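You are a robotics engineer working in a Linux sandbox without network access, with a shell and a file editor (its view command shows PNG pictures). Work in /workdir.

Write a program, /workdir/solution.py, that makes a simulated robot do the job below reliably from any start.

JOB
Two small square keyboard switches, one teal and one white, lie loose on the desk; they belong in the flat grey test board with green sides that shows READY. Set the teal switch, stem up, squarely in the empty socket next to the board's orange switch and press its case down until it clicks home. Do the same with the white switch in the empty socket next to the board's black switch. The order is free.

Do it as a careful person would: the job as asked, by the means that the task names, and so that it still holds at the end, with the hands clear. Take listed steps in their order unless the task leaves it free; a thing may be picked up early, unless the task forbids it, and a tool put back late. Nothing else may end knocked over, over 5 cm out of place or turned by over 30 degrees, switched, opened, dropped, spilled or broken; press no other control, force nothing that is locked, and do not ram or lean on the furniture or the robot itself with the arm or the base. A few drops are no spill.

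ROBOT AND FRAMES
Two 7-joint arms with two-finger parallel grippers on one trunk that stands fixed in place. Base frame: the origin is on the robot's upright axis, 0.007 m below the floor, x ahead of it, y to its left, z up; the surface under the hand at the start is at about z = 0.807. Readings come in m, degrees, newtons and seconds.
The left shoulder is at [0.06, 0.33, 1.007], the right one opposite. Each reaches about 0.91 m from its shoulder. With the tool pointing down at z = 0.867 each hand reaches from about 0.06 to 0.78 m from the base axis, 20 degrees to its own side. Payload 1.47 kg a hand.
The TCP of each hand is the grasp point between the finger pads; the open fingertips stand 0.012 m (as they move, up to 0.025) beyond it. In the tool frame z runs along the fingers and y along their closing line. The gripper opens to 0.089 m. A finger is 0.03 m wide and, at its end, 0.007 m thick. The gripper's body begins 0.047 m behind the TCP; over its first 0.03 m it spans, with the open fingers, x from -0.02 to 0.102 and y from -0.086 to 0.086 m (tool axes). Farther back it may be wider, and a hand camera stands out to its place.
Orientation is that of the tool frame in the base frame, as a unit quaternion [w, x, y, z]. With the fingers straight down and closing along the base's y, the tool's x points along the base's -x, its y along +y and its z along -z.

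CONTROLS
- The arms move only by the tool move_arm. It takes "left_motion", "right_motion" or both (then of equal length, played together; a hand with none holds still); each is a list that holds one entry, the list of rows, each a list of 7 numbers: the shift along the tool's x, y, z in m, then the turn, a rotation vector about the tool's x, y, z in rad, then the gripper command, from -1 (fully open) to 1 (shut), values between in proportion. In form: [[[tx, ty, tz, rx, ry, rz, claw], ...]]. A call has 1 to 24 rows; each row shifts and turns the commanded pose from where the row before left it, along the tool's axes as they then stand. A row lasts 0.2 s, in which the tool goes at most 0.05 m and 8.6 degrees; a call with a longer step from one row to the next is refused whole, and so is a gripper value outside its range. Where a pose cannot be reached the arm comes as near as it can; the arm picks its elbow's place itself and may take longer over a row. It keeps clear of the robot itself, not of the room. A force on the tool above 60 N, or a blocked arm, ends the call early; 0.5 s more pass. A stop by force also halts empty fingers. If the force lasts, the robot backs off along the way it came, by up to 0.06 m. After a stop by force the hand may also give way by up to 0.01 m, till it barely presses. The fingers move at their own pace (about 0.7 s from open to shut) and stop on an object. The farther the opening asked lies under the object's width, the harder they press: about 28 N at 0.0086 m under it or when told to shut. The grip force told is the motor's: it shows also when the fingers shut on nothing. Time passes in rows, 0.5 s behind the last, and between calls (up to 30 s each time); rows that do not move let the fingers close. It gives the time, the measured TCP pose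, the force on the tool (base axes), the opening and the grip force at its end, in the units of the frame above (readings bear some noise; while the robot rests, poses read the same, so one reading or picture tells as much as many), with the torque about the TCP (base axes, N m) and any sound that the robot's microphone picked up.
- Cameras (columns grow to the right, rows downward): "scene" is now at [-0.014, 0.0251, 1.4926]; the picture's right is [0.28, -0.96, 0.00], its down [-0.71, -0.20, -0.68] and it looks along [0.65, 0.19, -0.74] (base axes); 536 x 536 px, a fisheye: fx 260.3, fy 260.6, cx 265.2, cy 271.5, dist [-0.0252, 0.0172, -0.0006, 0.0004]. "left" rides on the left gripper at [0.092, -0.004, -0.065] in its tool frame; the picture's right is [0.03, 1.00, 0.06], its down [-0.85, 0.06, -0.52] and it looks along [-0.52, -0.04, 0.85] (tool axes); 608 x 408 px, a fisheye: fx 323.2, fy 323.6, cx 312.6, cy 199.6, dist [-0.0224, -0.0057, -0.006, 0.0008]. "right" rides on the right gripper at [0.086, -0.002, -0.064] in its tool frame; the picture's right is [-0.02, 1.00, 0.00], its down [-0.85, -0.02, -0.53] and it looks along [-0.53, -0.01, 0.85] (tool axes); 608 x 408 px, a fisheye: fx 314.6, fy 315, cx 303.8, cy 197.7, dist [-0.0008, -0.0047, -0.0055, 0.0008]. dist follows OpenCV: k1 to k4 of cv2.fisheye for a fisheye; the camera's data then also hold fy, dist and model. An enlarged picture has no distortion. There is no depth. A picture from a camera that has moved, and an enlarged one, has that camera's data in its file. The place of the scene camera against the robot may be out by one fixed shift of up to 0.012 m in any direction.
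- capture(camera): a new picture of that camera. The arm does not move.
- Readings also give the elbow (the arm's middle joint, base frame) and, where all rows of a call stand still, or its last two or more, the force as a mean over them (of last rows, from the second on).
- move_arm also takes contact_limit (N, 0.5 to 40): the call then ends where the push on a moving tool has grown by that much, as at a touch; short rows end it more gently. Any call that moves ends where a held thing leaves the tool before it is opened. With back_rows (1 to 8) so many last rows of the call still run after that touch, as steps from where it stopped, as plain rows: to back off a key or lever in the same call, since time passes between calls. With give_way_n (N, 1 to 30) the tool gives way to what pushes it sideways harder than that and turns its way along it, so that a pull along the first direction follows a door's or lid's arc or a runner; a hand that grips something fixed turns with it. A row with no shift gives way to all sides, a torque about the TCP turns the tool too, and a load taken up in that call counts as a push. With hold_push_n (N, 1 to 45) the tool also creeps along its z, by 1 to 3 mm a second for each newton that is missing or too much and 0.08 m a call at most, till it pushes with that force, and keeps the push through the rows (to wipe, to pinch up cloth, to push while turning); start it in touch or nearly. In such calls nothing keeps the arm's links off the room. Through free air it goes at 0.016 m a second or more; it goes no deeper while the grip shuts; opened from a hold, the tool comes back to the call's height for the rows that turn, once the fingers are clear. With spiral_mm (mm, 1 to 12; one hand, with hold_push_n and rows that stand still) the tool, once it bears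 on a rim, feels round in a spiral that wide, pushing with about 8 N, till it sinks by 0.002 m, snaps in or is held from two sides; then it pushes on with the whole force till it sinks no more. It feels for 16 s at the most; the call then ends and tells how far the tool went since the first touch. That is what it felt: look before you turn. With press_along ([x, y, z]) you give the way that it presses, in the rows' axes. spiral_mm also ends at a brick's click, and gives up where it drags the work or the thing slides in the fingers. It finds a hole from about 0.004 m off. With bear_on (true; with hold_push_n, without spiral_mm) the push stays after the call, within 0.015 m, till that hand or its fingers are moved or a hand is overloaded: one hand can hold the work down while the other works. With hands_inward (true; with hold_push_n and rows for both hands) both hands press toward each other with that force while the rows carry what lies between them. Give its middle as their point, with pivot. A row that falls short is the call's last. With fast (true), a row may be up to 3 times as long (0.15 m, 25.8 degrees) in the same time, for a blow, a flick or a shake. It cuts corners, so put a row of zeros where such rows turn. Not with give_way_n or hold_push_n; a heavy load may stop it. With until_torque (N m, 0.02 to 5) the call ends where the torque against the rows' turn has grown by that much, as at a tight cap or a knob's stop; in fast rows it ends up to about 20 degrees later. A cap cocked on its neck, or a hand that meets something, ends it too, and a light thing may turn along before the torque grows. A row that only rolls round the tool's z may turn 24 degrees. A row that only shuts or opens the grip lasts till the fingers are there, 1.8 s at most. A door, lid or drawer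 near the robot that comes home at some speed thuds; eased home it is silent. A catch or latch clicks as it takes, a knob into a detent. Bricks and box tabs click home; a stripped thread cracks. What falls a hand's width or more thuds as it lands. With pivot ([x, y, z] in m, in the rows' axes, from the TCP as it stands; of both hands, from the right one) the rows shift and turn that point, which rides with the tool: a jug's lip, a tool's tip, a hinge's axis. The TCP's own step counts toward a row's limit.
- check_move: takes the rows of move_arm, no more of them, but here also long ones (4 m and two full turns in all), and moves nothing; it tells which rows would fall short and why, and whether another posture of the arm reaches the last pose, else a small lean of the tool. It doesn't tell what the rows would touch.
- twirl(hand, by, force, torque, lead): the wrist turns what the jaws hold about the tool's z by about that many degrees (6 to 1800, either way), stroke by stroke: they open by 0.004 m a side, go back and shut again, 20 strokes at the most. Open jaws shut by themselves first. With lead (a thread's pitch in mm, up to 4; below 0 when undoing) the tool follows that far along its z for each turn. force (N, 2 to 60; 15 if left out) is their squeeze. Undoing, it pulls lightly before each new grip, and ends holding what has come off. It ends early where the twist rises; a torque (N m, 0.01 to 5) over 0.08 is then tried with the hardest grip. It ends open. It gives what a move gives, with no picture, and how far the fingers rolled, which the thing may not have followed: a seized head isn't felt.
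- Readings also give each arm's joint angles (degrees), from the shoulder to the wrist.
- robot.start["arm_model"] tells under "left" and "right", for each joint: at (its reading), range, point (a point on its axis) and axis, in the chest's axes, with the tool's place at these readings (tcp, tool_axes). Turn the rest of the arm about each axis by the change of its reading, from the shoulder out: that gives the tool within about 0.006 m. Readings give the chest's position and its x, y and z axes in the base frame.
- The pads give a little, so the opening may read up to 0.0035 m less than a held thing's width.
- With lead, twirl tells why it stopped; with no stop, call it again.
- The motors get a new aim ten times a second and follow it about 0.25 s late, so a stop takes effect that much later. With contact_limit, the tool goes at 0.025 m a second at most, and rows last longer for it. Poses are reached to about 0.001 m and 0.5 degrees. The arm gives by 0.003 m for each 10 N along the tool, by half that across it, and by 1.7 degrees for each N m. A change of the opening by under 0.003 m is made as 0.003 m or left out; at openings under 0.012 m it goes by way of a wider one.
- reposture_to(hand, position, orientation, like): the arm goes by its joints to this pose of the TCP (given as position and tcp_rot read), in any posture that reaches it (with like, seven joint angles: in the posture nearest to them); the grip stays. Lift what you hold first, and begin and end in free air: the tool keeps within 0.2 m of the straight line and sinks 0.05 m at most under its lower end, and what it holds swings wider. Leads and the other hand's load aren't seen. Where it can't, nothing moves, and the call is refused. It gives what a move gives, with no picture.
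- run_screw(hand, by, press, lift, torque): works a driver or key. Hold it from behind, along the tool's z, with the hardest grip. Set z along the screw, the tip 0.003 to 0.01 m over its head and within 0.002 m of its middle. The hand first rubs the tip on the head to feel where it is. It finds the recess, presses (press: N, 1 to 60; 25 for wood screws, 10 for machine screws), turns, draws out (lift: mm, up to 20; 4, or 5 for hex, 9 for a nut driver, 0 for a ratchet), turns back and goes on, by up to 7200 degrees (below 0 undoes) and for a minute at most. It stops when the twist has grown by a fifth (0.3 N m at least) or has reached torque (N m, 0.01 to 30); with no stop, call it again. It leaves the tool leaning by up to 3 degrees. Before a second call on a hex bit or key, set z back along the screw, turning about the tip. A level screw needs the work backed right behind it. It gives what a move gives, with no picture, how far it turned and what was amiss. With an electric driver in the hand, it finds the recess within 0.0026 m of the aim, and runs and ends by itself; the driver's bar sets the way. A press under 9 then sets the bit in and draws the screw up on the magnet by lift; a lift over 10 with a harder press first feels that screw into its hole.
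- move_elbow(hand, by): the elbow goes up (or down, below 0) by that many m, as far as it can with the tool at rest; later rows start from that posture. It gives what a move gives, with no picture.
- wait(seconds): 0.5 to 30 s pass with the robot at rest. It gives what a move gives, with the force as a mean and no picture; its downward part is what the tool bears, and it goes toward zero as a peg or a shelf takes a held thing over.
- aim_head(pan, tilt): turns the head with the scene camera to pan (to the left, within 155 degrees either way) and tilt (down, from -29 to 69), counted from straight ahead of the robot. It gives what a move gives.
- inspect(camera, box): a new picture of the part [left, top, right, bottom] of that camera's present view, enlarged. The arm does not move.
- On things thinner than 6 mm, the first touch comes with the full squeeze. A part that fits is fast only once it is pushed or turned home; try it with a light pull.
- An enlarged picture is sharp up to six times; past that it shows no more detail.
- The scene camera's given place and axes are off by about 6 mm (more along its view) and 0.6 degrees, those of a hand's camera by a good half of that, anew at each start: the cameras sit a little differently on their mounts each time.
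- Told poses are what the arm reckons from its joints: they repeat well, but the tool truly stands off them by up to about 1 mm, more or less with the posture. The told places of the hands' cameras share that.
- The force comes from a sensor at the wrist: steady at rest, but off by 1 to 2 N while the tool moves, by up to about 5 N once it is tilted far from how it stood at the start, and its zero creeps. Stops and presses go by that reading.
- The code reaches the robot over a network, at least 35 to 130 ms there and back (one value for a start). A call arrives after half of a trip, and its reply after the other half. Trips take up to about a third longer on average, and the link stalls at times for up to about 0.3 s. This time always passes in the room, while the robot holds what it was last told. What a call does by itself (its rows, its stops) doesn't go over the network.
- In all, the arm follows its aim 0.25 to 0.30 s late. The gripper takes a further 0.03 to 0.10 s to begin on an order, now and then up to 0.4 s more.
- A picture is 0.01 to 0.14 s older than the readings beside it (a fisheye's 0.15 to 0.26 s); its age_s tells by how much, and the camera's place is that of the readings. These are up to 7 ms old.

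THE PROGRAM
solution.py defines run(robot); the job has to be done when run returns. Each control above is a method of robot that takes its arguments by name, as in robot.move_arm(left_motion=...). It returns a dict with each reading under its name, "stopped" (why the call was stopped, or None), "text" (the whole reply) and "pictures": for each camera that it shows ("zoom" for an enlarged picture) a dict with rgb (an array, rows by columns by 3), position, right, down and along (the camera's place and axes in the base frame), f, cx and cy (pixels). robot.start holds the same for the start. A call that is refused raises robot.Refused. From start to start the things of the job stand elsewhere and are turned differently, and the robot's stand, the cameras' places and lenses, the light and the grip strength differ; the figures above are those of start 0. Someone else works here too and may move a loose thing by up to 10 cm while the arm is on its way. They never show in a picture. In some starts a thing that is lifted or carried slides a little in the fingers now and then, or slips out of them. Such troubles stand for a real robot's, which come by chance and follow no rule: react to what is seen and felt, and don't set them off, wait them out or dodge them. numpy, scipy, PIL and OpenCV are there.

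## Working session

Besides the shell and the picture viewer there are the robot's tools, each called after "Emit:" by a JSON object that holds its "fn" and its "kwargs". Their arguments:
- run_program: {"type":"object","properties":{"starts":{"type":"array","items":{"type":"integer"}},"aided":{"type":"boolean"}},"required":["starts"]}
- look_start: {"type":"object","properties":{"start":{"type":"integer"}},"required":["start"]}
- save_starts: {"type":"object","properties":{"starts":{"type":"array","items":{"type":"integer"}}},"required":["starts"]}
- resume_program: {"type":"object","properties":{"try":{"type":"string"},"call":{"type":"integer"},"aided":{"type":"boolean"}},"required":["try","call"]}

Start 0 reads:
time: 0.0
left_position: [0.4394, 0.3041, 1.0128]
left_tcp_rot: [0.0, -0.001, 1.0, 0.0]
left_ft_force: [0.0, 0.0, 0.0]
left_wrist_torque: [0.0, 0.0, 0.0]
left_grip_width: 0.0887
left_grip_force: 0.0
left_joint angles: [89.0, -54.6, -59.2, 124.5, -44.5, 91.0, -136.1]
left_elbow: [0.1009, 0.554, 1.1986]
right_position: [0.3842, -0.0751, 1.0659]
right_tcp_rot: [0.0, 0.0, 1.0, 0.0]
right_ft_force: [0.0, 0.0, 0.0]
right_wrist_torque: [0.0, 0.0, 0.0]
right_grip_width: 0.0887
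right_grip_force: 0.0
right_joint angles: [42.2, -13.0, -3.6, 114.3, -0.8, 78.6, -141.1]
right_elbow: [0.0509, -0.3421, 1.304]
chest position: [-0.0003, 0.0001, 1.0068]
chest axes: [[1.0, 0.0002, 0.0], [-0.0002, 1.0, 0.0], [0.0, 0.0, 1.0]]
head pan, tilt: [15.9, 47.3]
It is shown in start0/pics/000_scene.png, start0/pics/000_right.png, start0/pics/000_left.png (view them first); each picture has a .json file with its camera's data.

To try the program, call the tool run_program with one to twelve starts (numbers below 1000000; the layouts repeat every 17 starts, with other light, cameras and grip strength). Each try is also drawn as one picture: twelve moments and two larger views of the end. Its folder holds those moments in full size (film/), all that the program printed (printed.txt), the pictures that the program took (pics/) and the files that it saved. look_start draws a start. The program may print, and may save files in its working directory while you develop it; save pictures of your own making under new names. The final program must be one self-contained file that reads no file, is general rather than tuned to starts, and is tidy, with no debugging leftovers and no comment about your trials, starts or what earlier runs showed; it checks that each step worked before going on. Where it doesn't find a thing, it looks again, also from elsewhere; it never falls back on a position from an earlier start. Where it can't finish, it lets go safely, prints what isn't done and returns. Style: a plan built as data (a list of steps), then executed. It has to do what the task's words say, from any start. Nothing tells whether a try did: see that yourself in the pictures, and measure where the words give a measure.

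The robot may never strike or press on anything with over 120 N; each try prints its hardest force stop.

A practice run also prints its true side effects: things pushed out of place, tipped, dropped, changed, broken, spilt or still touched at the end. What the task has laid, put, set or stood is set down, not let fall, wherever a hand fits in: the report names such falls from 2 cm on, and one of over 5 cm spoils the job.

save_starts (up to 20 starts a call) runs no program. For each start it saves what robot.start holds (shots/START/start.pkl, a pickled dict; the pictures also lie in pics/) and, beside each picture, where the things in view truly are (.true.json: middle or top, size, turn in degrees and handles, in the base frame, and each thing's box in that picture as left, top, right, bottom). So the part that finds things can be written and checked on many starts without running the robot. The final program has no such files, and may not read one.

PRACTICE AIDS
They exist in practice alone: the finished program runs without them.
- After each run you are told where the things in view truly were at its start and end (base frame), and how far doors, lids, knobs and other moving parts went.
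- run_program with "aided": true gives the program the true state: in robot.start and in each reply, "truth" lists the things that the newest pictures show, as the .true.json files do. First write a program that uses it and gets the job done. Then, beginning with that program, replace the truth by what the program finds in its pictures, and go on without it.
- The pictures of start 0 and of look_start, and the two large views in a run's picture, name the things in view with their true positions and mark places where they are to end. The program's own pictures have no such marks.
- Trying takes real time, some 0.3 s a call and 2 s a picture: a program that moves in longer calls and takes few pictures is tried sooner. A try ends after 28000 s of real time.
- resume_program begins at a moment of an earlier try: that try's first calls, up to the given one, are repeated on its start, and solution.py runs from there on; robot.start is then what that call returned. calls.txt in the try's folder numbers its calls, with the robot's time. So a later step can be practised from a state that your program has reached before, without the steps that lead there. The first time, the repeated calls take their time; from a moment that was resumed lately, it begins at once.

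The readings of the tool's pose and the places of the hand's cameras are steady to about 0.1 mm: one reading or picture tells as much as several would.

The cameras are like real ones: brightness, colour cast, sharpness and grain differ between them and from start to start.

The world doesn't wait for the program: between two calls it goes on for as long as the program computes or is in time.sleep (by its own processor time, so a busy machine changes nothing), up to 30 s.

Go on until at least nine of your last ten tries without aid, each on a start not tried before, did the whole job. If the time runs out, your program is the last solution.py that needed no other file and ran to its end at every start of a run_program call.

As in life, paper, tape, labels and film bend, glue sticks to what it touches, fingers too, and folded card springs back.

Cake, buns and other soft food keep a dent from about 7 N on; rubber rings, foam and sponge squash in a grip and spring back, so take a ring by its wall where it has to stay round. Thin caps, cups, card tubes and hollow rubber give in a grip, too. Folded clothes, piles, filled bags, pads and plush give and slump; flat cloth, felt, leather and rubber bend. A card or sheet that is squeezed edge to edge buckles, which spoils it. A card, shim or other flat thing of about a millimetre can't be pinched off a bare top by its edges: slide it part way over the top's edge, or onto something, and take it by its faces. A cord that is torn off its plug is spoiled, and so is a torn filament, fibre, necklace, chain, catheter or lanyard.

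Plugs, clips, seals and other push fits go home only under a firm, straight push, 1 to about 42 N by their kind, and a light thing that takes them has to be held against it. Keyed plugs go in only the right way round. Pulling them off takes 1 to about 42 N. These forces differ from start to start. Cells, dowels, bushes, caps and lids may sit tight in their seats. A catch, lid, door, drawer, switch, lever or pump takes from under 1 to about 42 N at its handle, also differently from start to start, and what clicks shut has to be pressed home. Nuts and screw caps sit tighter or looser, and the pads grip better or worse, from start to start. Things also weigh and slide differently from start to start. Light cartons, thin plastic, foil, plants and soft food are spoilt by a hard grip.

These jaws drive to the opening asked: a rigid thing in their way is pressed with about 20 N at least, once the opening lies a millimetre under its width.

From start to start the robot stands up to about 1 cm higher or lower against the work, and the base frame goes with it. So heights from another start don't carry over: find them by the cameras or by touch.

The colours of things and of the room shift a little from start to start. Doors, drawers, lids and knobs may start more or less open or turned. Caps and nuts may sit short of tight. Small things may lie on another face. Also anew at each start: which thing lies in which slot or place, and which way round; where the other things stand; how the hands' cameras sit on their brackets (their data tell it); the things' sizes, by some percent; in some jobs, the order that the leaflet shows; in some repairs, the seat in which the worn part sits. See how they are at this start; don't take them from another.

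```bash
cd /workdir; ls -laR . | head -50; cat start0/pics/*.json; nproc; python3 -c "import cv2, scipy, numpy; print(cv2.__version__, scipy.__version__, numpy.__version__)"
```

```text
.:
total 16
drwxr-xr-x  4 agent agent 4096 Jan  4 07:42 .
drwxr-xr-x 22 root  root  4096 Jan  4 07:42 ..
drwxr-xr-x  2 agent agent 4096 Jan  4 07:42 pics
drwxr-xr-x  3 agent agent 4096 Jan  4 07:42 start0

./pics:
total 8
drwxr-xr-x 2 agent agent 4096 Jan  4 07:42 .
drwxr-xr-x 4 agent agent 4096 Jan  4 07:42 ..

./start0:
total 12
drwxr-xr-x 3 agent agent 4096 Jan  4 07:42 .
drwxr-xr-x 4 agent agent 4096 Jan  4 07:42 ..
drwxr-xr-x 2 agent agent 4096 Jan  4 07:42 pics

./start0/pics:
total 1064
drwxr-xr-x 2 agent agent   4096 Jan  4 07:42 .
drwxr-xr-x 3 agent agent   4096 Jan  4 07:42 ..
-rw-r--r-- 1 agent agent    275 Jan  1  1970 000_left.json
-rw-r--r-- 1 agent agent 296180 Jan  1  1970 000_left.png
-rw-r--r-- 1 agent agent    278 Jan  1  1970 000_right.json
-rw-r--r-- 1 agent agent 369827 Jan  1  1970 000_right.png
-rw-r--r-- 1 agent agent    274 Jan  1  1970 000_scene.json
-rw-r--r-- 1 agent agent 394079 Jan  1  1970 000_scene.png
{"position": [0.346, 0.2998, 1.078], "right": [-0.0301, 0.9975, -0.0641], "down": [0.8531, 0.0591, 0.5184], "along": [0.5209, -0.0391, -0.8528], "f": 323.2, "cx": 312.6, "cy": 199.6, "fy": 323.6, "dist": [-0.0224, -0.0057, -0.006, 0.0008], "model": "fisheye", "age_s": 0.228}{"position": [0.2983, -0.0761, 1.131], "right": [0.0182, 0.9998, -0.0014], "down": [0.8475, -0.0146, 0.5306], "along": [0.5305, -0.0109, -0.8477], "f": 314.6, "cx": 303.8, "cy": 197.7, "fy": 315.0, "dist": [-0.0008, -0.0047, -0.0055, 0.0008], "model": "fisheye", "age_s": 0.206}{"position": [-0.014, 0.0251, 1.4926], "right": [0.275, -0.9615, 0.0], "down": [-0.7068, -0.2021, -0.6779], "along":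 [0.6518, 0.1864, -0.7351], "f": 260.3, "cx": 265.2, "cy": 271.5, "fy": 260.6, "dist": [-0.0252, 0.0172, -0.0006, 0.0004], "model": "fisheye", "age_s": 0.196}2
4.12.0 1.16.1 2.3.5
```

View /workdir/start0/pics/000_scene.png

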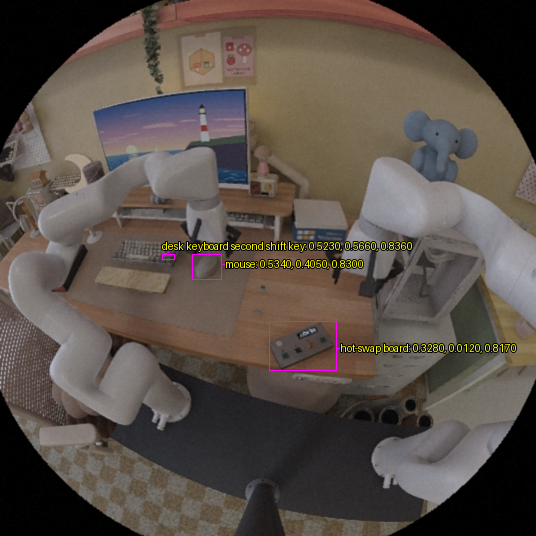

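View /workdir/start0/pics/000_right.png

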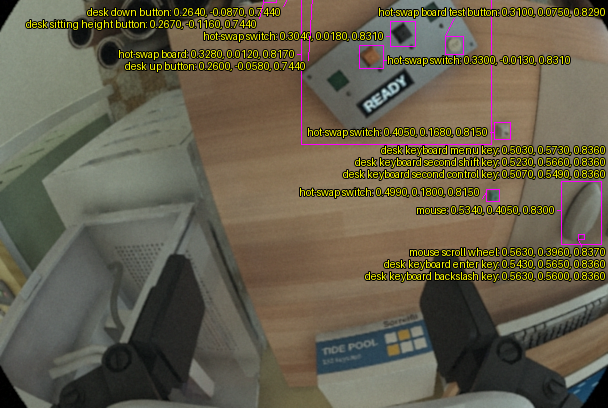

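View /workdir/start0/pics/000_left.png

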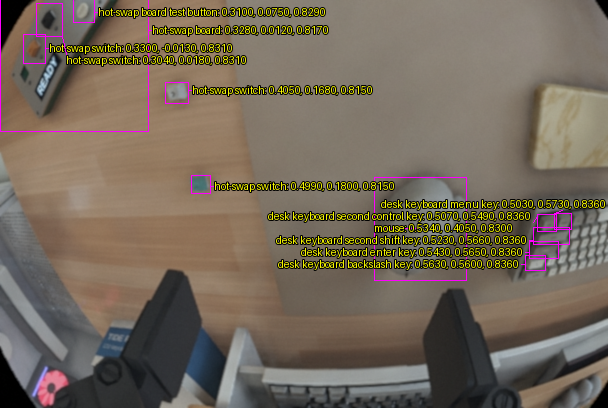

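Emit:
{"fn": "save_starts", "kwargs": {"starts": [0,1,2,3,4,5,6,7,8,9,10,11,12,13,14,15,16]}}

```text
shots/0: start.pkl, pics/000_scene.true.json, pics/000_right.true.json, pics/000_left.true.json
shots/1: start.pkl, pics/000_scene.true.json, pics/000_right.true.json, pics/000_left.true.json
shots/2: start.pkl, pics/000_scene.true.json, pics/000_right.true.json, pics/000_left.true.json
shots/3: start.pkl, pics/000_scene.true.json, pics/000_right.true.json, pics/000_left.true.json
shots/4: start.pkl, pics/000_scene.true.json, pics/000_right.true.json, pics/000_left.true.json
shots/5: start.pkl, pics/000_scene.true.json, pics/000_right.true.json, pics/000_left.true.json
shots/6: start.pkl, pics/000_scene.true.json, pics/000_right.true.json, pics/000_left.true.json
shots/7: start.pkl, pics/000_scene.true.json, pics/000_right.true.json, pics/000_left.true.json
shots/8: start.pkl, pics/000_scene.true.json, pics/000_right.true.json, pics/000_left.true.json
shots/9: start.pkl, pics/000_scene.true.json, pics/000_right.true.json, pics/000_left.true.json
shots/10: start.pkl, pics/000_scene.true.json, pics/000_right.true.json, pics/000_left.true.json
shots/11: start.pkl, pics/000_scene.true.json, pics/000_right.true.json, pics/000_left.true.json
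shots/12: start.pkl, pics/000_scene.true.json, pics/000_right.true.json, pics/000_left.true.json
shots/13: start.pkl, pics/000_scene.true.json, pics/000_right.true.json, pics/000_left.true.json
shots/14: start.pkl, pics/000_scene.true.json, pics/000_right.true.json, pics/000_left.true.json
shots/15: start.pkl, pics/000_scene.true.json, pics/000_right.true.json, pics/000_left.true.json
shots/16: start.pkl, pics/000_scene.true.json, pics/000_right.true.json, pics/000_left.true.json
```

Emit:
{"fn": "look_start", "kwargs": {"start": 1}}

```text
time: 0.0
left_position: [0.3987, 0.2352, 1.086]
left_tcp_rot: [0.0, 0.0, 1.0, 0.0]
left_ft_force: [0.0, 0.0, 0.0]
left_wrist_torque: [0.0, 0.0, 0.0]
left_grip_width: 0.0888
left_grip_force: 0.1
left_joint angles: [69.7, -34.4, -38.9, 120.1, -20.8, 88.1, -143.2]
left_elbow: [0.0449, 0.4648, 1.2719]
right_position: [0.4388, -0.1463, 1.0406]
right_tcp_rot: [-0.001, 0.0, 1.0, 0.0]
right_ft_force: [0.0, 0.0, 0.0]
right_wrist_torque: [0.0, 0.0, 0.0]
right_grip_width: 0.0888
right_grip_force: 0.1
right_joint angles: [64.8, -14.0, -34.8, 116.6, -8.2, 75.1, -147.1]
right_elbow: [0.0749, -0.369, 1.302]
chest position: [-0.0, -0.0, 1.0072]
chest axes: [[1.0, 0.0, 0.0], [0.0, 1.0, 0.0], [0.0, 0.0, 1.0]]
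head pan, tilt: [-31.9, 56.4]
pictures: runs/002_start1/pics/000_scene.png, runs/002_start1/pics/000_right.png, runs/002_start1/pics/000_left.png
```

```bash
cd /workdir; cat shots/0/pics/000_right.true.json; echo; python3 -c "
import pickle
d=pickle.load(open('shots/0/start.pkl','rb'))
for k,v in d.items():
    if k=='pictures':
        for c,p in v.items(): print(c,{a:(b if a!='rgb' else b.shape) for a,b in p.items()})
    else: print(k,repr(v))
"
```

```text
{"time_s": 0.0, "things": [{"name": "hot-swap board", "centre": [0.328, 0.012, 0.817], "size": [0.17, 0.085, 0.02], "yaw": 129.0, "tilt": 0, "foot_top_z": [0.807, 0.827], "box": [301, -35, 491, 144]}, {"name": "mouse", "centre": [0.534, 0.405, 0.83], "size": [0.093, 0.119, 0.04], "yaw": -95.0, "tilt": 0, "foot_top_z": [0.81, 0.85], "box": [561, 181, 601, 244]}, {"name": "mouse scroll wheel", "centre": [0.563, 0.396, 0.837], "moves": "turns", "axis": [-0.09, -1.0, 0.0], "pivot": [0.563, 0.396, 0.837], "now": 0.0, "shut_open": [0.0, 360.0], "box": [578, 234, 584, 239]}, {"name": "hot-swap switch", "centre": [0.499, 0.18, 0.815], "size": [0.015, 0.015, 0.016], "yaw": -84.0, "tilt": 0, "foot_top_z": [0.807, 0.823], "box": [486, 189, 499, 201]}, {"name": "hot-swap switch", "centre": [0.405, 0.168, 0.815], "size": [0.015, 0.015, 0.016], "yaw": -80.0, "tilt": 0, "foot_top_z": [0.807, 0.823], "box": [494, 122, 510, 139]}, {"name": "hot-swap switch", "centre": [0.33, -0.013, 0.831], "size": [0.015, 0.015, 0.016], "yaw": 129.0, "tilt": 0, "foot_top_z": [0.823, 0.84], "box": [359, 45, 383, 68]}, {"name": "hot-swap switch", "centre": [0.304, 0.018, 0.831], "size": [0.015, 0.015, 0.016], "yaw": 129.0, "tilt": 0, "foot_top_z": [0.823, 0.84], "box": [390, 21, 415, 46]}, {"name": "hot-swap board test button", "centre": [0.31, 0.075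, 0.829], "handles": [[0.31, 0.075, 0.831]], "moves": "slides", "axis": [0.0, 0.0, -1.0], "now": -0.0, "shut_open": [0.0, 0.002], "box": [445, 36, 463, 54]}, {"name": "desk keyboard second control key", "centre": [0.507, 0.549, 0.836], "handles": [[0.507, 0.549, 0.84]], "moves": "slides", "axis": [0.0, 0.0, -1.0], "now": -0.0, "shut_open": [0.0, 0.004], "box": [626, 198, 634, 207]}, {"name": "desk keyboard second shift key", "centre": [0.523, 0.566, 0.836], "handles": [[0.523, 0.566, 0.84]], "moves": "slides", "axis": [0.0, 0.0, -1.0], "now": -0.0, "shut_open": [0.0, 0.004], "box": [623, 204, 637, 215]}, {"name": "desk keyboard menu key", "centre": [0.503, 0.573, 0.836], "handles": [[0.503, 0.573, 0.84]], "moves": "slides", "axis": [0.0, 0.0, -1.0], "now": -0.0, "shut_open": [0.0, 0.004], "box": [633, 195, 639, 205]}, {"name": "desk keyboard enter key", "centre": [0.543, 0.565, 0.836], "handles": [[0.543, 0.565, 0.839]], "moves": "slides", "axis": [0.0, 0.0, -1.0], "now": -0.0, "shut_open": [0.0, 0.004], "box": [620, 213, 633, 223]}, {"name": "desk keyboard backslash key", "centre": [0.563, 0.56, 0.836], "handles": [[0.563, 0.56, 0.84]], "moves": "slides", "axis": [0.0, 0.0, -1.0], "now": -0.0, "shut_open": [0.0, 0.004], "box": [617, 221, 626, 230]}, {"name": "desk down button", "centre": [0.264, -0.087, 0.744], "handles": [[0.261, -0.087, 0.744]], "moves": "slides", "axis": [0.99, 0.12, 0.0], "now": -0.0, "shut_open": [0.0, 0.002], "box": [287, -7, 300, -2]}, {"name": "desk sitting height button", "centre": [0.267, -0.116, 0.744], "handles": [[0.265, -0.116, 0.744]], "moves": "slides", "axis": [0.99, 0.12, 0.0], "now": -0.0, "shut_open": [0.0, 0.002], "box": [263, -3, 276, 2]}, {"name": "desk up button", "centre": [0.26, -0.058, 0.744], "handles": [[0.258, -0.059, 0.744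]], "moves": "slides", "axis": [0.99, 0.12, 0.0], "now": -0.0, "shut_open": [0.0, 0.002], "box": [312, -10, 324, -5]}]}
stopped None
text 'time: 0.0\nleft_position: [0.4394, 0.3041, 1.0128]\nleft_tcp_rot: [0.0, -0.001, 1.0, 0.0]\nleft_ft_force: [0.0, 0.0, 0.0]\nleft_wrist_torque: [0.0, 0.0, 0.0]\nleft_grip_width: 0.0887\nleft_grip_force: 0.0\nleft_joint angles: [89.0, -54.6, -59.2, 124.5, -44.5, 91.0, -136.1]\nleft_elbow: [0.1009, 0.554, 1.1986]\nright_position: [0.3842, -0.0751, 1.0659]\nright_tcp_rot: [0.0, 0.0, 1.0, 0.0]\nright_ft_force: [0.0, 0.0, 0.0]\nright_wrist_torque: [0.0, 0.0, 0.0]\nright_grip_width: 0.0887\nright_grip_force: 0.0\nright_joint angles: [42.2, -13.0, -3.6, 114.3, -0.8, 78.6, -141.1]\nright_elbow: [0.0509, -0.3421, 1.304]\nchest position: [-0.0003, 0.0001, 1.0068]\nchest axes: [[1.0, 0.0002, 0.0], [-0.0002, 1.0, 0.0], [0.0, 0.0, 1.0]]\nhead pan, tilt: [15.9, 47.3]'
time 0.0
left_position [0.4394, 0.3041, 1.0128]
left_tcp_rot [0.0, -0.001, 1.0, 0.0]
left_ft_force [0.0, 0.0, 0.0]
left_wrist_torque [0.0, 0.0, 0.0]
left_grip_width 0.0887
left_grip_force 0.0
left_joint angles [89.0, -54.6, -59.2, 124.5, -44.5, 91.0, -136.1]
left_elbow [0.1009, 0.554, 1.1986]
right_position [0.3842, -0.0751, 1.0659]
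right_tcp_rot [0.0, 0.0, 1.0, 0.0]
right_ft_force [0.0, 0.0, 0.0]
right_wrist_torque [0.0, 0.0, 0.0]
right_grip_width 0.0887
right_grip_force 0.0
right_joint angles [42.2, -13.0, -3.6, 114.3, -0.8, 78.6, -141.1]
right_elbow [0.0509, -0.3421, 1.304]
chest position [-0.0003, 0.0001, 1.0068]
chest axes [[1.0, 0.0002, 0.0], [-0.0002, 1.0, 0.0], [0.0, 0.0, 1.0]]
head pan, tilt [15.9, 47.3]
scene {'position': array([-0.014 ,  0.0251,  1.4926]), 'right': array([ 0.275 , -0.9615,  0.    ]), 'down': array([-0.7068, -0.2021, -0.6779]), 'along': array([ 0.6518,  0.1864, -0.7351]), 'f': 260.3, 'cx': 265.2, 'cy': 271.5, 'fy': 260.6, 'dist': array([-0.0252,  0.0172, -0.0006,  0.0004]), 'model': 'fisheye', 'age_s': 0.196, 'rgb': (536, 536, 3)}
right {'position': array([ 0.2983, -0.0761,  1.131 ]), 'right': array([ 0.0182,  0.9998, -0.0014]), 'down': array([ 0.8475, -0.0146,  0.5306]), 'along': array([ 0.5305, -0.0109, -0.8477]), 'f': 314.6, 'cx': 303.8, 'cy': 197.7, 'fy': 315.0, 'dist': array([-0.0008, -0.0047, -0.0055,  0.0008]), 'model': 'fisheye', 'age_s': 0.206, 'rgb': (408, 608, 3)}
left {'position': array([0.346 , 0.2998, 1.078 ]), 'right': array([-0.0301,  0.9975, -0.0641]), 'down': array([0.8531, 0.0591, 0.5184]), 'along': array([ 0.5209, -0.0391, -0.8528]), 'f': 323.2, 'cx': 312.6, 'cy': 199.6, 'fy': 323.6, 'dist': array([-0.0224, -0.0057, -0.006 ,  0.0008]), 'model': 'fisheye', 'age_s': 0.228, 'rgb': (408, 608, 3)}
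arm_model {'left': {'at': [88.97, -54.62, -59.2, 124.46, -44.45, 91.0, -136.08], 'range': [[-175.0, 175.0], [-116.0, 118.0], [-175.0, 175.0], [-3.0, 181.0], [-175.0, 175.0], [-95.0, 178.0], [-175.0, 175.0]], 'point': [[0.06, 0.33, 0.0], [0.06, 0.33, 0.0], [0.0557, 0.5689, 0.1696], [0.1011, 0.5541, 0.1916], [0.3849, 0.3565, 0.2526], [0.3849, 0.3565, 0.2526], [0.4396, 0.3039, 0.1555]], 'axis': [[0.0, 0.0, -1.0], [0.9998, 0.0179, 0.0], [0.0146, -0.8152, -0.579], [0.5031, 0.5064, -0.7003], [-0.7207, 0.693, -0.0166], [0.6931, 0.7208, -0.0002], [0.0007, -0.0004, 1.0]], 'slides': [False, False, False, False, False, False, False], 'tcp': [0.4395, 0.3039, 0.0057], 'tool_axes': [[-1.0, -0.0008, 0.0007], [-0.0008, 1.0, 0.0004], [-0.0007, 0.0004, -1.0]]}, 'right': {'at': [42.25, -12.98, -3.6, 114.31, -0.82, 78.65, -141.07], 'range': [[-175.0, 175.0], [-116.0, 118.0], [-175.0, 175.0], [-3.0, 181.0], [-175.0, 175.0], [-95.0, 178.0], [-175.0, 175.0]], 'point': [[0.06, -0.33, 0.0], [0.06, -0.33, 0.0], [0.0113, -0.3742, 0.2855], [0.0513, -0.3423, 0.2973], [0.3252, -0.1228, 0.3058], [0.3252, -0.1228, 0.3058], [0.3843, -0.075, 0.2088]], 'axis': [[0.0, 0.0, 1.0], [-0.6723, 0.7402, 0.0], [-0.1662, -0.151, 0.9745], [-0.6257, 0.7799, 0.0141], [0.763, 0.6157, -0.1969], [-0.628, 0.7782, 0.0], [-0.0001, -0.0001, -1.0]], 'slides': [False, False, False, False, False, False, False], 'tcp': [0.3843, -0.0751, 0.059], 'tool_axes': [[-1.0, 0.0006, 0.0001], [0.0006, 1.0, -0.0001], [-0.0001, -0.0001, -1.0]]}}
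```

View /workdir/runs/002_start1/pics/000_scene.png

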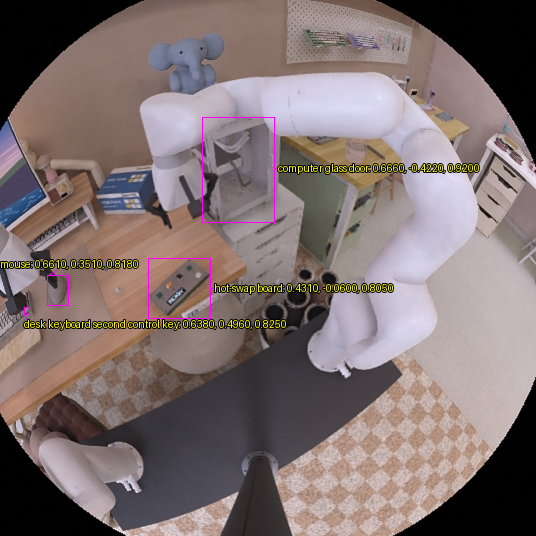

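```bash
cd /workdir; mkdir -p dev; cat > dev/tab.py <<'E'
import json,pickle,sys,glob,os
for s in sorted(int(os.path.basename(p)) for p in glob.glob('shots/*')):
    d=pickle.load(open(f'shots/{s}/start.pkl','rb'))
    seen={}
    for c in ['scene','left','right']:
        for t in json.load(open(f'shots/{s}/pics/000_{c}.true.json'))['things']:
            if 'key' in t['name'] or 'desk' in t['name'] or 'wheel' in t['name']: continue
            seen.setdefault((t['name'],tuple(t['centre'])),[t,[]])[1].append(c[0])
    print('==',s,d['left_position'],d['right_position'],d['head pan, tilt'])
    for k,(t,c) in sorted(seen.items()):
        print('   ',t['name'],t['centre'],t.get('size'),t.get('yaw'),t.get('tilt'),t.get('foot_top_z'),''.join(c))
E
python3 dev/tab.py
python3 - <<'E'
import pickle,numpy as np
from PIL import Image
for cam in ['scene','right','left']:
    ims=[pickle.load(open(f'/workdir/shots/{s}/start.pkl','rb'))['pictures'][cam]['rgb'] for s in range(17)]
    ims.append(ims[0]*0)
    for k in range(2):
        Image.fromarray(np.vstack([np.hstack(ims[k*9+r*3:k*9+r*3+3]) for r in range(3)])).save(f'/workdir/dev/sheet_{cam}{k}.png')
E
```

```text
== 0 [0.4394, 0.3041, 1.0128] [0.3842, -0.0751, 1.0659] [15.9, 47.3]
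    hot-swap board [0.328, 0.012, 0.817] [0.17, 0.085, 0.02] 129.0 0 [0.807, 0.827] slr
    hot-swap board test button [0.31, 0.075, 0.829] None None None None slr
    hot-swap switch [0.304, 0.018, 0.831] [0.015, 0.015, 0.016] 129.0 0 [0.823, 0.84] slr
    hot-swap switch [0.33, -0.013, 0.831] [0.015, 0.015, 0.016] 129.0 0 [0.823, 0.84] slr
    hot-swap switch [0.405, 0.168, 0.815] [0.015, 0.015, 0.016] -80.0 0 [0.807, 0.823] slr
    hot-swap switch [0.499, 0.18, 0.815] [0.015, 0.015, 0.016] -84.0 0 [0.807, 0.823] slr
    mouse [0.534, 0.405, 0.83] [0.093, 0.119, 0.04] -95.0 0 [0.81, 0.85] slr
== 1 [0.3987, 0.2352, 1.086] [0.4388, -0.1463, 1.0406] [-31.9, 56.4]
    computer glass door [0.666, -0.422, 0.92] None None None None slr
    hot-swap board [0.431, -0.06, 0.805] [0.17, 0.085, 0.02] -71.0 0 [0.795, 0.815] slr
    hot-swap board test button [0.427, -0.125, 0.817] None None None None slr
    hot-swap switch [0.439, -0.037, 0.82] [0.015, 0.015, 0.016] -71.0 0 [0.811, 0.828] slr
    hot-swap switch [0.452, -0.074, 0.82] [0.015, 0.015, 0.016] -71.0 0 [0.811, 0.828] slr
    hot-swap switch [0.526, 0.12, 0.803] [0.015, 0.015, 0.016] -90.0 0 [0.795, 0.811] slr
    hot-swap switch [0.636, 0.139, 0.803] [0.015, 0.015, 0.016] -82.0 0 [0.795, 0.811] slr
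    mouse [0.661, 0.351, 0.818] [0.093, 0.119, 0.04] -97.0 0 [0.798, 0.838] slr
== 2 [0.5395, 0.3886, 1.0284] [0.3779, -0.1029, 1.0798] [-10.1, 65.7]
    hot-swap board [0.321, 0.053, 0.801] [0.17, 0.085, 0.02] -102.0 0 [0.791, 0.811] slr
    mouse [0.555, 0.349, 0.814] [0.093, 0.119, 0.04] -97.0 0 [0.794, 0.834] slr
== 3 [0.3758, 0.2696, 1.1022] [0.3812, -0.09, 1.0686] [-6.0, 55.7]
    computer glass door [0.588, -0.378, 0.922] None None None None slr
    hot-swap board [0.486, -0.031, 0.806] [0.17, 0.085, 0.02] 105.0 0 [0.796, 0.816] slr
    hot-swap board test button [0.494, 0.034, 0.818] None None None None slr
    hot-swap switch [0.44, 0.146, 0.805] [0.015, 0.015, 0.016] -80.0 0 [0.796, 0.813] slr
    hot-swap switch [0.466, -0.015, 0.821] [0.015, 0.015, 0.016] 105.0 0 [0.813, 0.829] slr
    hot-swap switch [0.476, -0.054, 0.821] [0.015, 0.015, 0.016] 105.0 0 [0.813, 0.829] slr
    hot-swap switch [0.55, 0.163, 0.805] [0.015, 0.015, 0.016] -88.0 0 [0.796, 0.813] slr
    monitor power button [0.798, 0.341, 1.008] None None None None slr
    mouse [0.564, 0.395, 0.819] [0.093, 0.119, 0.04] -95.0 0 [0.799, 0.839] slr
== 4 [0.501, 0.4248, 1.0163] [0.3867, -0.0621, 1.112] [28.5, 57.6]
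    hot-swap board [0.432, -0.015, 0.817] [0.17, 0.085, 0.02] 71.0 0 [0.807, 0.827] slr
    mouse [0.564, 0.4, 0.83] [0.093, 0.119, 0.04] -96.0 0 [0.81, 0.85] slr
== 5 [0.3995, 0.2329, 1.0483] [0.4555, -0.0814, 1.0408] [-4.5, 68.8]
    computer glass door [0.578, -0.391, 0.924] None None None None slr
    hot-swap board [0.424, -0.042, 0.809] [0.17, 0.085, 0.02] 34.0 0 [0.799, 0.819] slr
    hot-swap board test button [0.488, -0.03, 0.821] None None None None slr
    hot-swap switch [0.399, -0.041, 0.823] [0.015, 0.015, 0.016] 34.0 0 [0.815, 0.832] slr
    hot-swap switch [0.427, 0.133, 0.807] [0.015, 0.015, 0.016] -79.0 0 [0.799, 0.815] slr
    hot-swap switch [0.433, -0.019, 0.823] [0.015, 0.015, 0.016] 34.0 0 [0.815, 0.832] slr
    hot-swap switch [0.536, 0.16, 0.807] [0.015, 0.015, 0.016] -87.0 0 [0.799, 0.815] slr
    mini radio tuning dial [0.811, 0.226, 1.01] None None None None slr
    monitor power button [0.786, 0.328, 1.01] None None None None slr
    mouse [0.552, 0.382, 0.822] [0.093, 0.119, 0.04] -95.0 0 [0.802, 0.842] slr
== 6 [0.4018, 0.2299, 1.062] [0.4526, -0.0916, 0.9987] [-27.3, 57.1]
    computer glass door [0.536, -0.4, 0.926] None None None None slr
    hot-swap board [0.382, -0.061, 0.811] [0.17, 0.085, 0.02] -72.0 0 [0.801, 0.821] slr
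    hot-swap board test button [0.376, -0.125, 0.823] None None None None slr
    hot-swap switch [0.39, -0.037, 0.825] [0.015, 0.015, 0.016] -72.0 0 [0.817, 0.834] slr
    hot-swap switch [0.402, -0.075, 0.825] [0.015, 0.015, 0.016] -72.0 0 [0.817, 0.834] slr
    hot-swap switch [0.404, 0.127, 0.809] [0.015, 0.015, 0.016] -85.0 0 [0.801, 0.817] slr
    hot-swap switch [0.502, 0.142, 0.809] [0.015, 0.015, 0.016] -84.0 0 [0.801, 0.817] slr
    mini radio power button [0.802, 0.198, 0.978] None None None None slr
    mini radio tuning dial [0.793, 0.208, 1.012] None None None None slr
    monitor power button [0.773, 0.311, 1.012] None None None None slr
    mouse [0.54, 0.374, 0.824] [0.093, 0.119, 0.04] -97.0 0 [0.804, 0.844] slr
== 7 [0.3731, 0.2738, 1.0991] [0.4424, -0.1353, 1.0033] [-8.5, 39.5]
    computer glass door [0.566, -0.402, 0.931] None None None None slr
    hot-swap board [0.448, -0.06, 0.816] [0.17, 0.085, 0.02] -34.0 0 [0.806, 0.826] slr
    hot-swap board test button [0.484, -0.115, 0.828] None None None None slr
    hot-swap switch [0.429, 0.128, 0.814] [0.015, 0.015, 0.016] -88.0 0 [0.806, 0.823] slr
    hot-swap switch [0.44, -0.037, 0.831] [0.015, 0.015, 0.016] -34.0 0 [0.823, 0.839] slr
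    hot-swap switch [0.473, -0.059, 0.831] [0.015, 0.015, 0.016] -34.0 0 [0.823, 0.839] slr
    hot-swap switch [0.523, 0.137, 0.814] [0.015, 0.015, 0.016] -83.0 0 [0.806, 0.823] slr
    monitor power button [0.786, 0.314, 1.018] None None None None slr
    mouse [0.552, 0.372, 0.829] [0.093, 0.119, 0.04] -96.0 0 [0.809, 0.849] slr
== 8 [0.396, 0.2386, 1.0528] [0.4282, -0.178, 1.0804] [-21.3, 45.9]
    computer glass door [0.566, -0.403, 0.921] None None None None slr
    computer power button [0.58, -0.544, 1.056] None None None None slr
    hot-swap board [0.438, -0.143, 0.806] [0.17, 0.085, 0.02] -16.0 0 [0.796, 0.816] slr
    hot-swap board test button [0.489, -0.184, 0.818] None None None None slr
    hot-swap switch [0.423, -0.124, 0.821] [0.015, 0.015, 0.016] -16.0 0 [0.813, 0.829] slr
    hot-swap switch [0.439, 0.128, 0.804] [0.015, 0.015, 0.016] -90.0 0 [0.796, 0.813] slr
    hot-swap switch [0.462, -0.134, 0.821] [0.015, 0.015, 0.016] -16.0 0 [0.813, 0.829] slr
    hot-swap switch [0.532, 0.132, 0.804] [0.015, 0.015, 0.016] -84.0 0 [0.796, 0.813] slr
    monitor power button [0.801, 0.308, 1.008] None None None None slr
    mouse [0.569, 0.37, 0.819] [0.093, 0.119, 0.04] -97.0 0 [0.799, 0.839] slr
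== 9 [0.3784, 0.2666, 1.1002] [0.3799, -0.0938, 1.0742] [-10.1, 68.8]
    computer glass door [0.552, -0.45, 0.919] None None None None slr
    hot-swap board [0.492, 0.014, 0.804] [0.17, 0.085, 0.02] -8.0 0 [0.794, 0.814] slr
    hot-swap board test button [0.548, -0.019, 0.816] None None None None slr
    hot-swap switch [0.474, 0.031, 0.819] [0.015, 0.015, 0.016] -8.0 0 [0.811, 0.827] slr
    hot-swap switch [0.478, 0.094, 0.802] [0.015, 0.015, 0.016] -87.0 0 [0.794, 0.811] slr
    hot-swap switch [0.514, 0.026, 0.819] [0.015, 0.015, 0.016] -8.0 0 [0.811, 0.827] slr
    hot-swap switch [0.577, 0.109, 0.802] [0.015, 0.015, 0.016] -85.0 0 [0.794, 0.811] slr
    mouse [0.623, 0.32, 0.817] [0.093, 0.119, 0.04] -102.0 0 [0.797, 0.837] slr
== 10 [0.4802, 0.3463, 1.0466] [0.4447, -0.1271, 1.0014] [6.1, 59.8]
    computer glass door [0.554, -0.408, 0.929] None None None None slr
    hot-swap board [0.4, -0.049, 0.814] [0.17, 0.085, 0.02] 119.0 0 [0.804, 0.824] slr
    hot-swap board test button [0.393, 0.016, 0.826] None None None None slr
    hot-swap switch [0.377, -0.039, 0.829] [0.015, 0.015, 0.016] 119.0 0 [0.821, 0.837] slr
    hot-swap switch [0.396, -0.074, 0.829] [0.015, 0.015, 0.016] 119.0 0 [0.821, 0.837] slr
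    hot-swap switch [0.45, 0.149, 0.812] [0.015, 0.015, 0.016] -83.0 0 [0.804, 0.821] slr
    hot-swap switch [0.544, 0.151, 0.812] [0.015, 0.015, 0.016] -85.0 0 [0.804, 0.821] slr
    mouse [0.6, 0.364, 0.827] [0.093, 0.119, 0.04] -101.0 0 [0.807, 0.847] slr
== 11 [0.4092, 0.2169, 1.0701] [0.4391, -0.146, 1.0428] [-7.0, 35.2]
    computer glass door [0.56, -0.449, 0.92] None None None None slr
    hot-swap board [0.42, -0.128, 0.805] [0.17, 0.085, 0.02] -1.0 0 [0.795, 0.815] slr
    hot-swap board test button [0.479, -0.155, 0.817] None None None None slr
    hot-swap switch [0.4, -0.113, 0.819] [0.015, 0.015, 0.016] -1.0 0 [0.811, 0.828] slr
    hot-swap switch [0.44, -0.114, 0.819] [0.015, 0.015, 0.016] -1.0 0 [0.811, 0.828] slr
    hot-swap switch [0.462, 0.107, 0.803] [0.015, 0.015, 0.016] -83.0 0 [0.795, 0.811] slr
    hot-swap switch [0.546, 0.104, 0.803] [0.015, 0.015, 0.016] -84.0 0 [0.795, 0.811] slr
    mouse [0.602, 0.324, 0.818] [0.093, 0.119, 0.04] -100.0 0 [0.798, 0.838] slr
== 12 [0.409, 0.2161, 1.0618] [0.4408, -0.1401, 1.048] [7.7, 42.5]
    computer glass door [0.482, -0.484, 0.931] None None None None slr
    hot-swap board [0.464, -0.083, 0.816] [0.17, 0.085, 0.02] 147.0 0 [0.806, 0.826] slr
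    hot-swap board test button [0.427, -0.029, 0.828] None None None None slr
    hot-swap switch [0.439, -0.085, 0.83] [0.015, 0.015, 0.016] 147.0 0 [0.822, 0.839] slr
    hot-swap switch [0.439, 0.067, 0.814] [0.015, 0.015, 0.016] -94.0 0 [0.806, 0.822] slr
    hot-swap switch [0.473, -0.106, 0.83] [0.015, 0.015, 0.016] 147.0 0 [0.822, 0.839] slr
    hot-swap switch [0.517, 0.07, 0.814] [0.015, 0.015, 0.016] -96.0 0 [0.806, 0.822] slr
    mouse [0.592, 0.281, 0.829] [0.093, 0.119, 0.04] -105.0 0 [0.809, 0.849] slr
== 13 [0.4301, 0.17, 1.0597] [0.5841, -0.2733, 0.9987] [-27.3, 30.1]
    computer glass door [0.739, -0.45, 0.925] None None None None slr
    computer power button [0.745, -0.592, 1.06] None None None None slr
    hot-swap board [0.546, -0.118, 0.81] [0.17, 0.085, 0.02] 55.0 0 [0.8, 0.82] slr
    hot-swap board test button [0.6, -0.083, 0.822] None None None None slr
    hot-swap switch [0.522, -0.126, 0.825] [0.015, 0.015, 0.016] 55.0 0 [0.816, 0.833] slr
    hot-swap switch [0.545, -0.093, 0.825] [0.015, 0.015, 0.016] 55.0 0 [0.816, 0.833] slr
    hot-swap switch [0.626, 0.092, 0.808] [0.015, 0.015, 0.016] -88.0 0 [0.8, 0.816] slr
    hot-swap switch [0.742, 0.097, 0.808] [0.015, 0.015, 0.016] -84.0 0 [0.8, 0.816] slr
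== 14 [0.4125, 0.211, 1.0427] [0.4649, -0.201, 1.0268] [-24.5, 45.0]
    computer glass door [0.636, -0.444, 0.932] None None None None slr
    hot-swap board [0.622, -0.092, 0.817] [0.17, 0.085, 0.02] 74.0 0 [0.807, 0.827] slr
    hot-swap board test button [0.663, -0.042, 0.829] None None None None slr
    hot-swap switch [0.602, -0.107, 0.832] [0.015, 0.015, 0.016] 74.0 0 [0.824, 0.84] slr
    hot-swap switch [0.606, 0.109, 0.815] [0.015, 0.015, 0.016] -98.0 0 [0.807, 0.824] slr
    hot-swap switch [0.613, -0.069, 0.832] [0.015, 0.015, 0.016] 74.0 0 [0.824, 0.84] slr
    hot-swap switch [0.7, 0.09, 0.815] [0.015, 0.015, 0.016] -96.0 0 [0.807, 0.824] slr
    mouse [0.77, 0.318, 0.83] [0.093, 0.119, 0.04] -107.0 0 [0.81, 0.85] slr
== 15 [0.4115, 0.2873, 1.0313] [0.439, -0.1461, 1.068] [29.8, 68.8]
    computer glass door [0.569, -0.408, 0.92] None None None None slr
    hot-swap board [0.433, -0.04, 0.805] [0.17, 0.085, 0.02] 53.0 0 [0.795, 0.815] slr
    hot-swap board test button [0.49, -0.007, 0.817] None None None None slr
    hot-swap switch [0.409, -0.047, 0.82] [0.015, 0.015, 0.016] 53.0 0 [0.811, 0.828] slr
    hot-swap switch [0.434, -0.015, 0.82] [0.015, 0.015, 0.016] 53.0 0 [0.811, 0.828] slr
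    hot-swap switch [0.451, 0.137, 0.803] [0.015, 0.015, 0.016] -92.0 0 [0.795, 0.811] slr
    hot-swap switch [0.542, 0.135, 0.803] [0.015, 0.015, 0.016] -80.0 0 [0.795, 0.811] slr
    mouse [0.581, 0.365, 0.818] [0.093, 0.119, 0.04] -98.0 0 [0.798, 0.838] slr
== 16 [0.3828, 0.2601, 1.0783] [0.4588, -0.0613, 1.0123] [5.9, 50.0]
    computer glass door [0.575, -0.348, 0.923] None None None None slr
    hot-swap board [0.492, 0.002, 0.808] [0.17, 0.085, 0.02] 55.0 0 [0.798, 0.818] slr
    hot-swap board test button [0.547, 0.036, 0.82] None None None None slr
    hot-swap switch [0.414, 0.183, 0.806] [0.015, 0.015, 0.016] -86.0 0 [0.798, 0.814] slr
    hot-swap switch [0.469, -0.006, 0.823] [0.015, 0.015, 0.016] 55.0 0 [0.814, 0.831] slr
    hot-swap switch [0.492, 0.027, 0.823] [0.015, 0.015, 0.016] 55.0 0 [0.814, 0.831] slr
    hot-swap switch [0.527, 0.186, 0.806] [0.015, 0.015, 0.016] -78.0 0 [0.798, 0.814] slr
    mini radio tuning dial [0.81, 0.268, 1.009] None None None None slr
    monitor power button [0.786, 0.37, 1.009] None None None None slr
    mouse [0.552, 0.425, 0.821] [0.093, 0.119, 0.04] -95.0 0 [0.801, 0.841] slr
```

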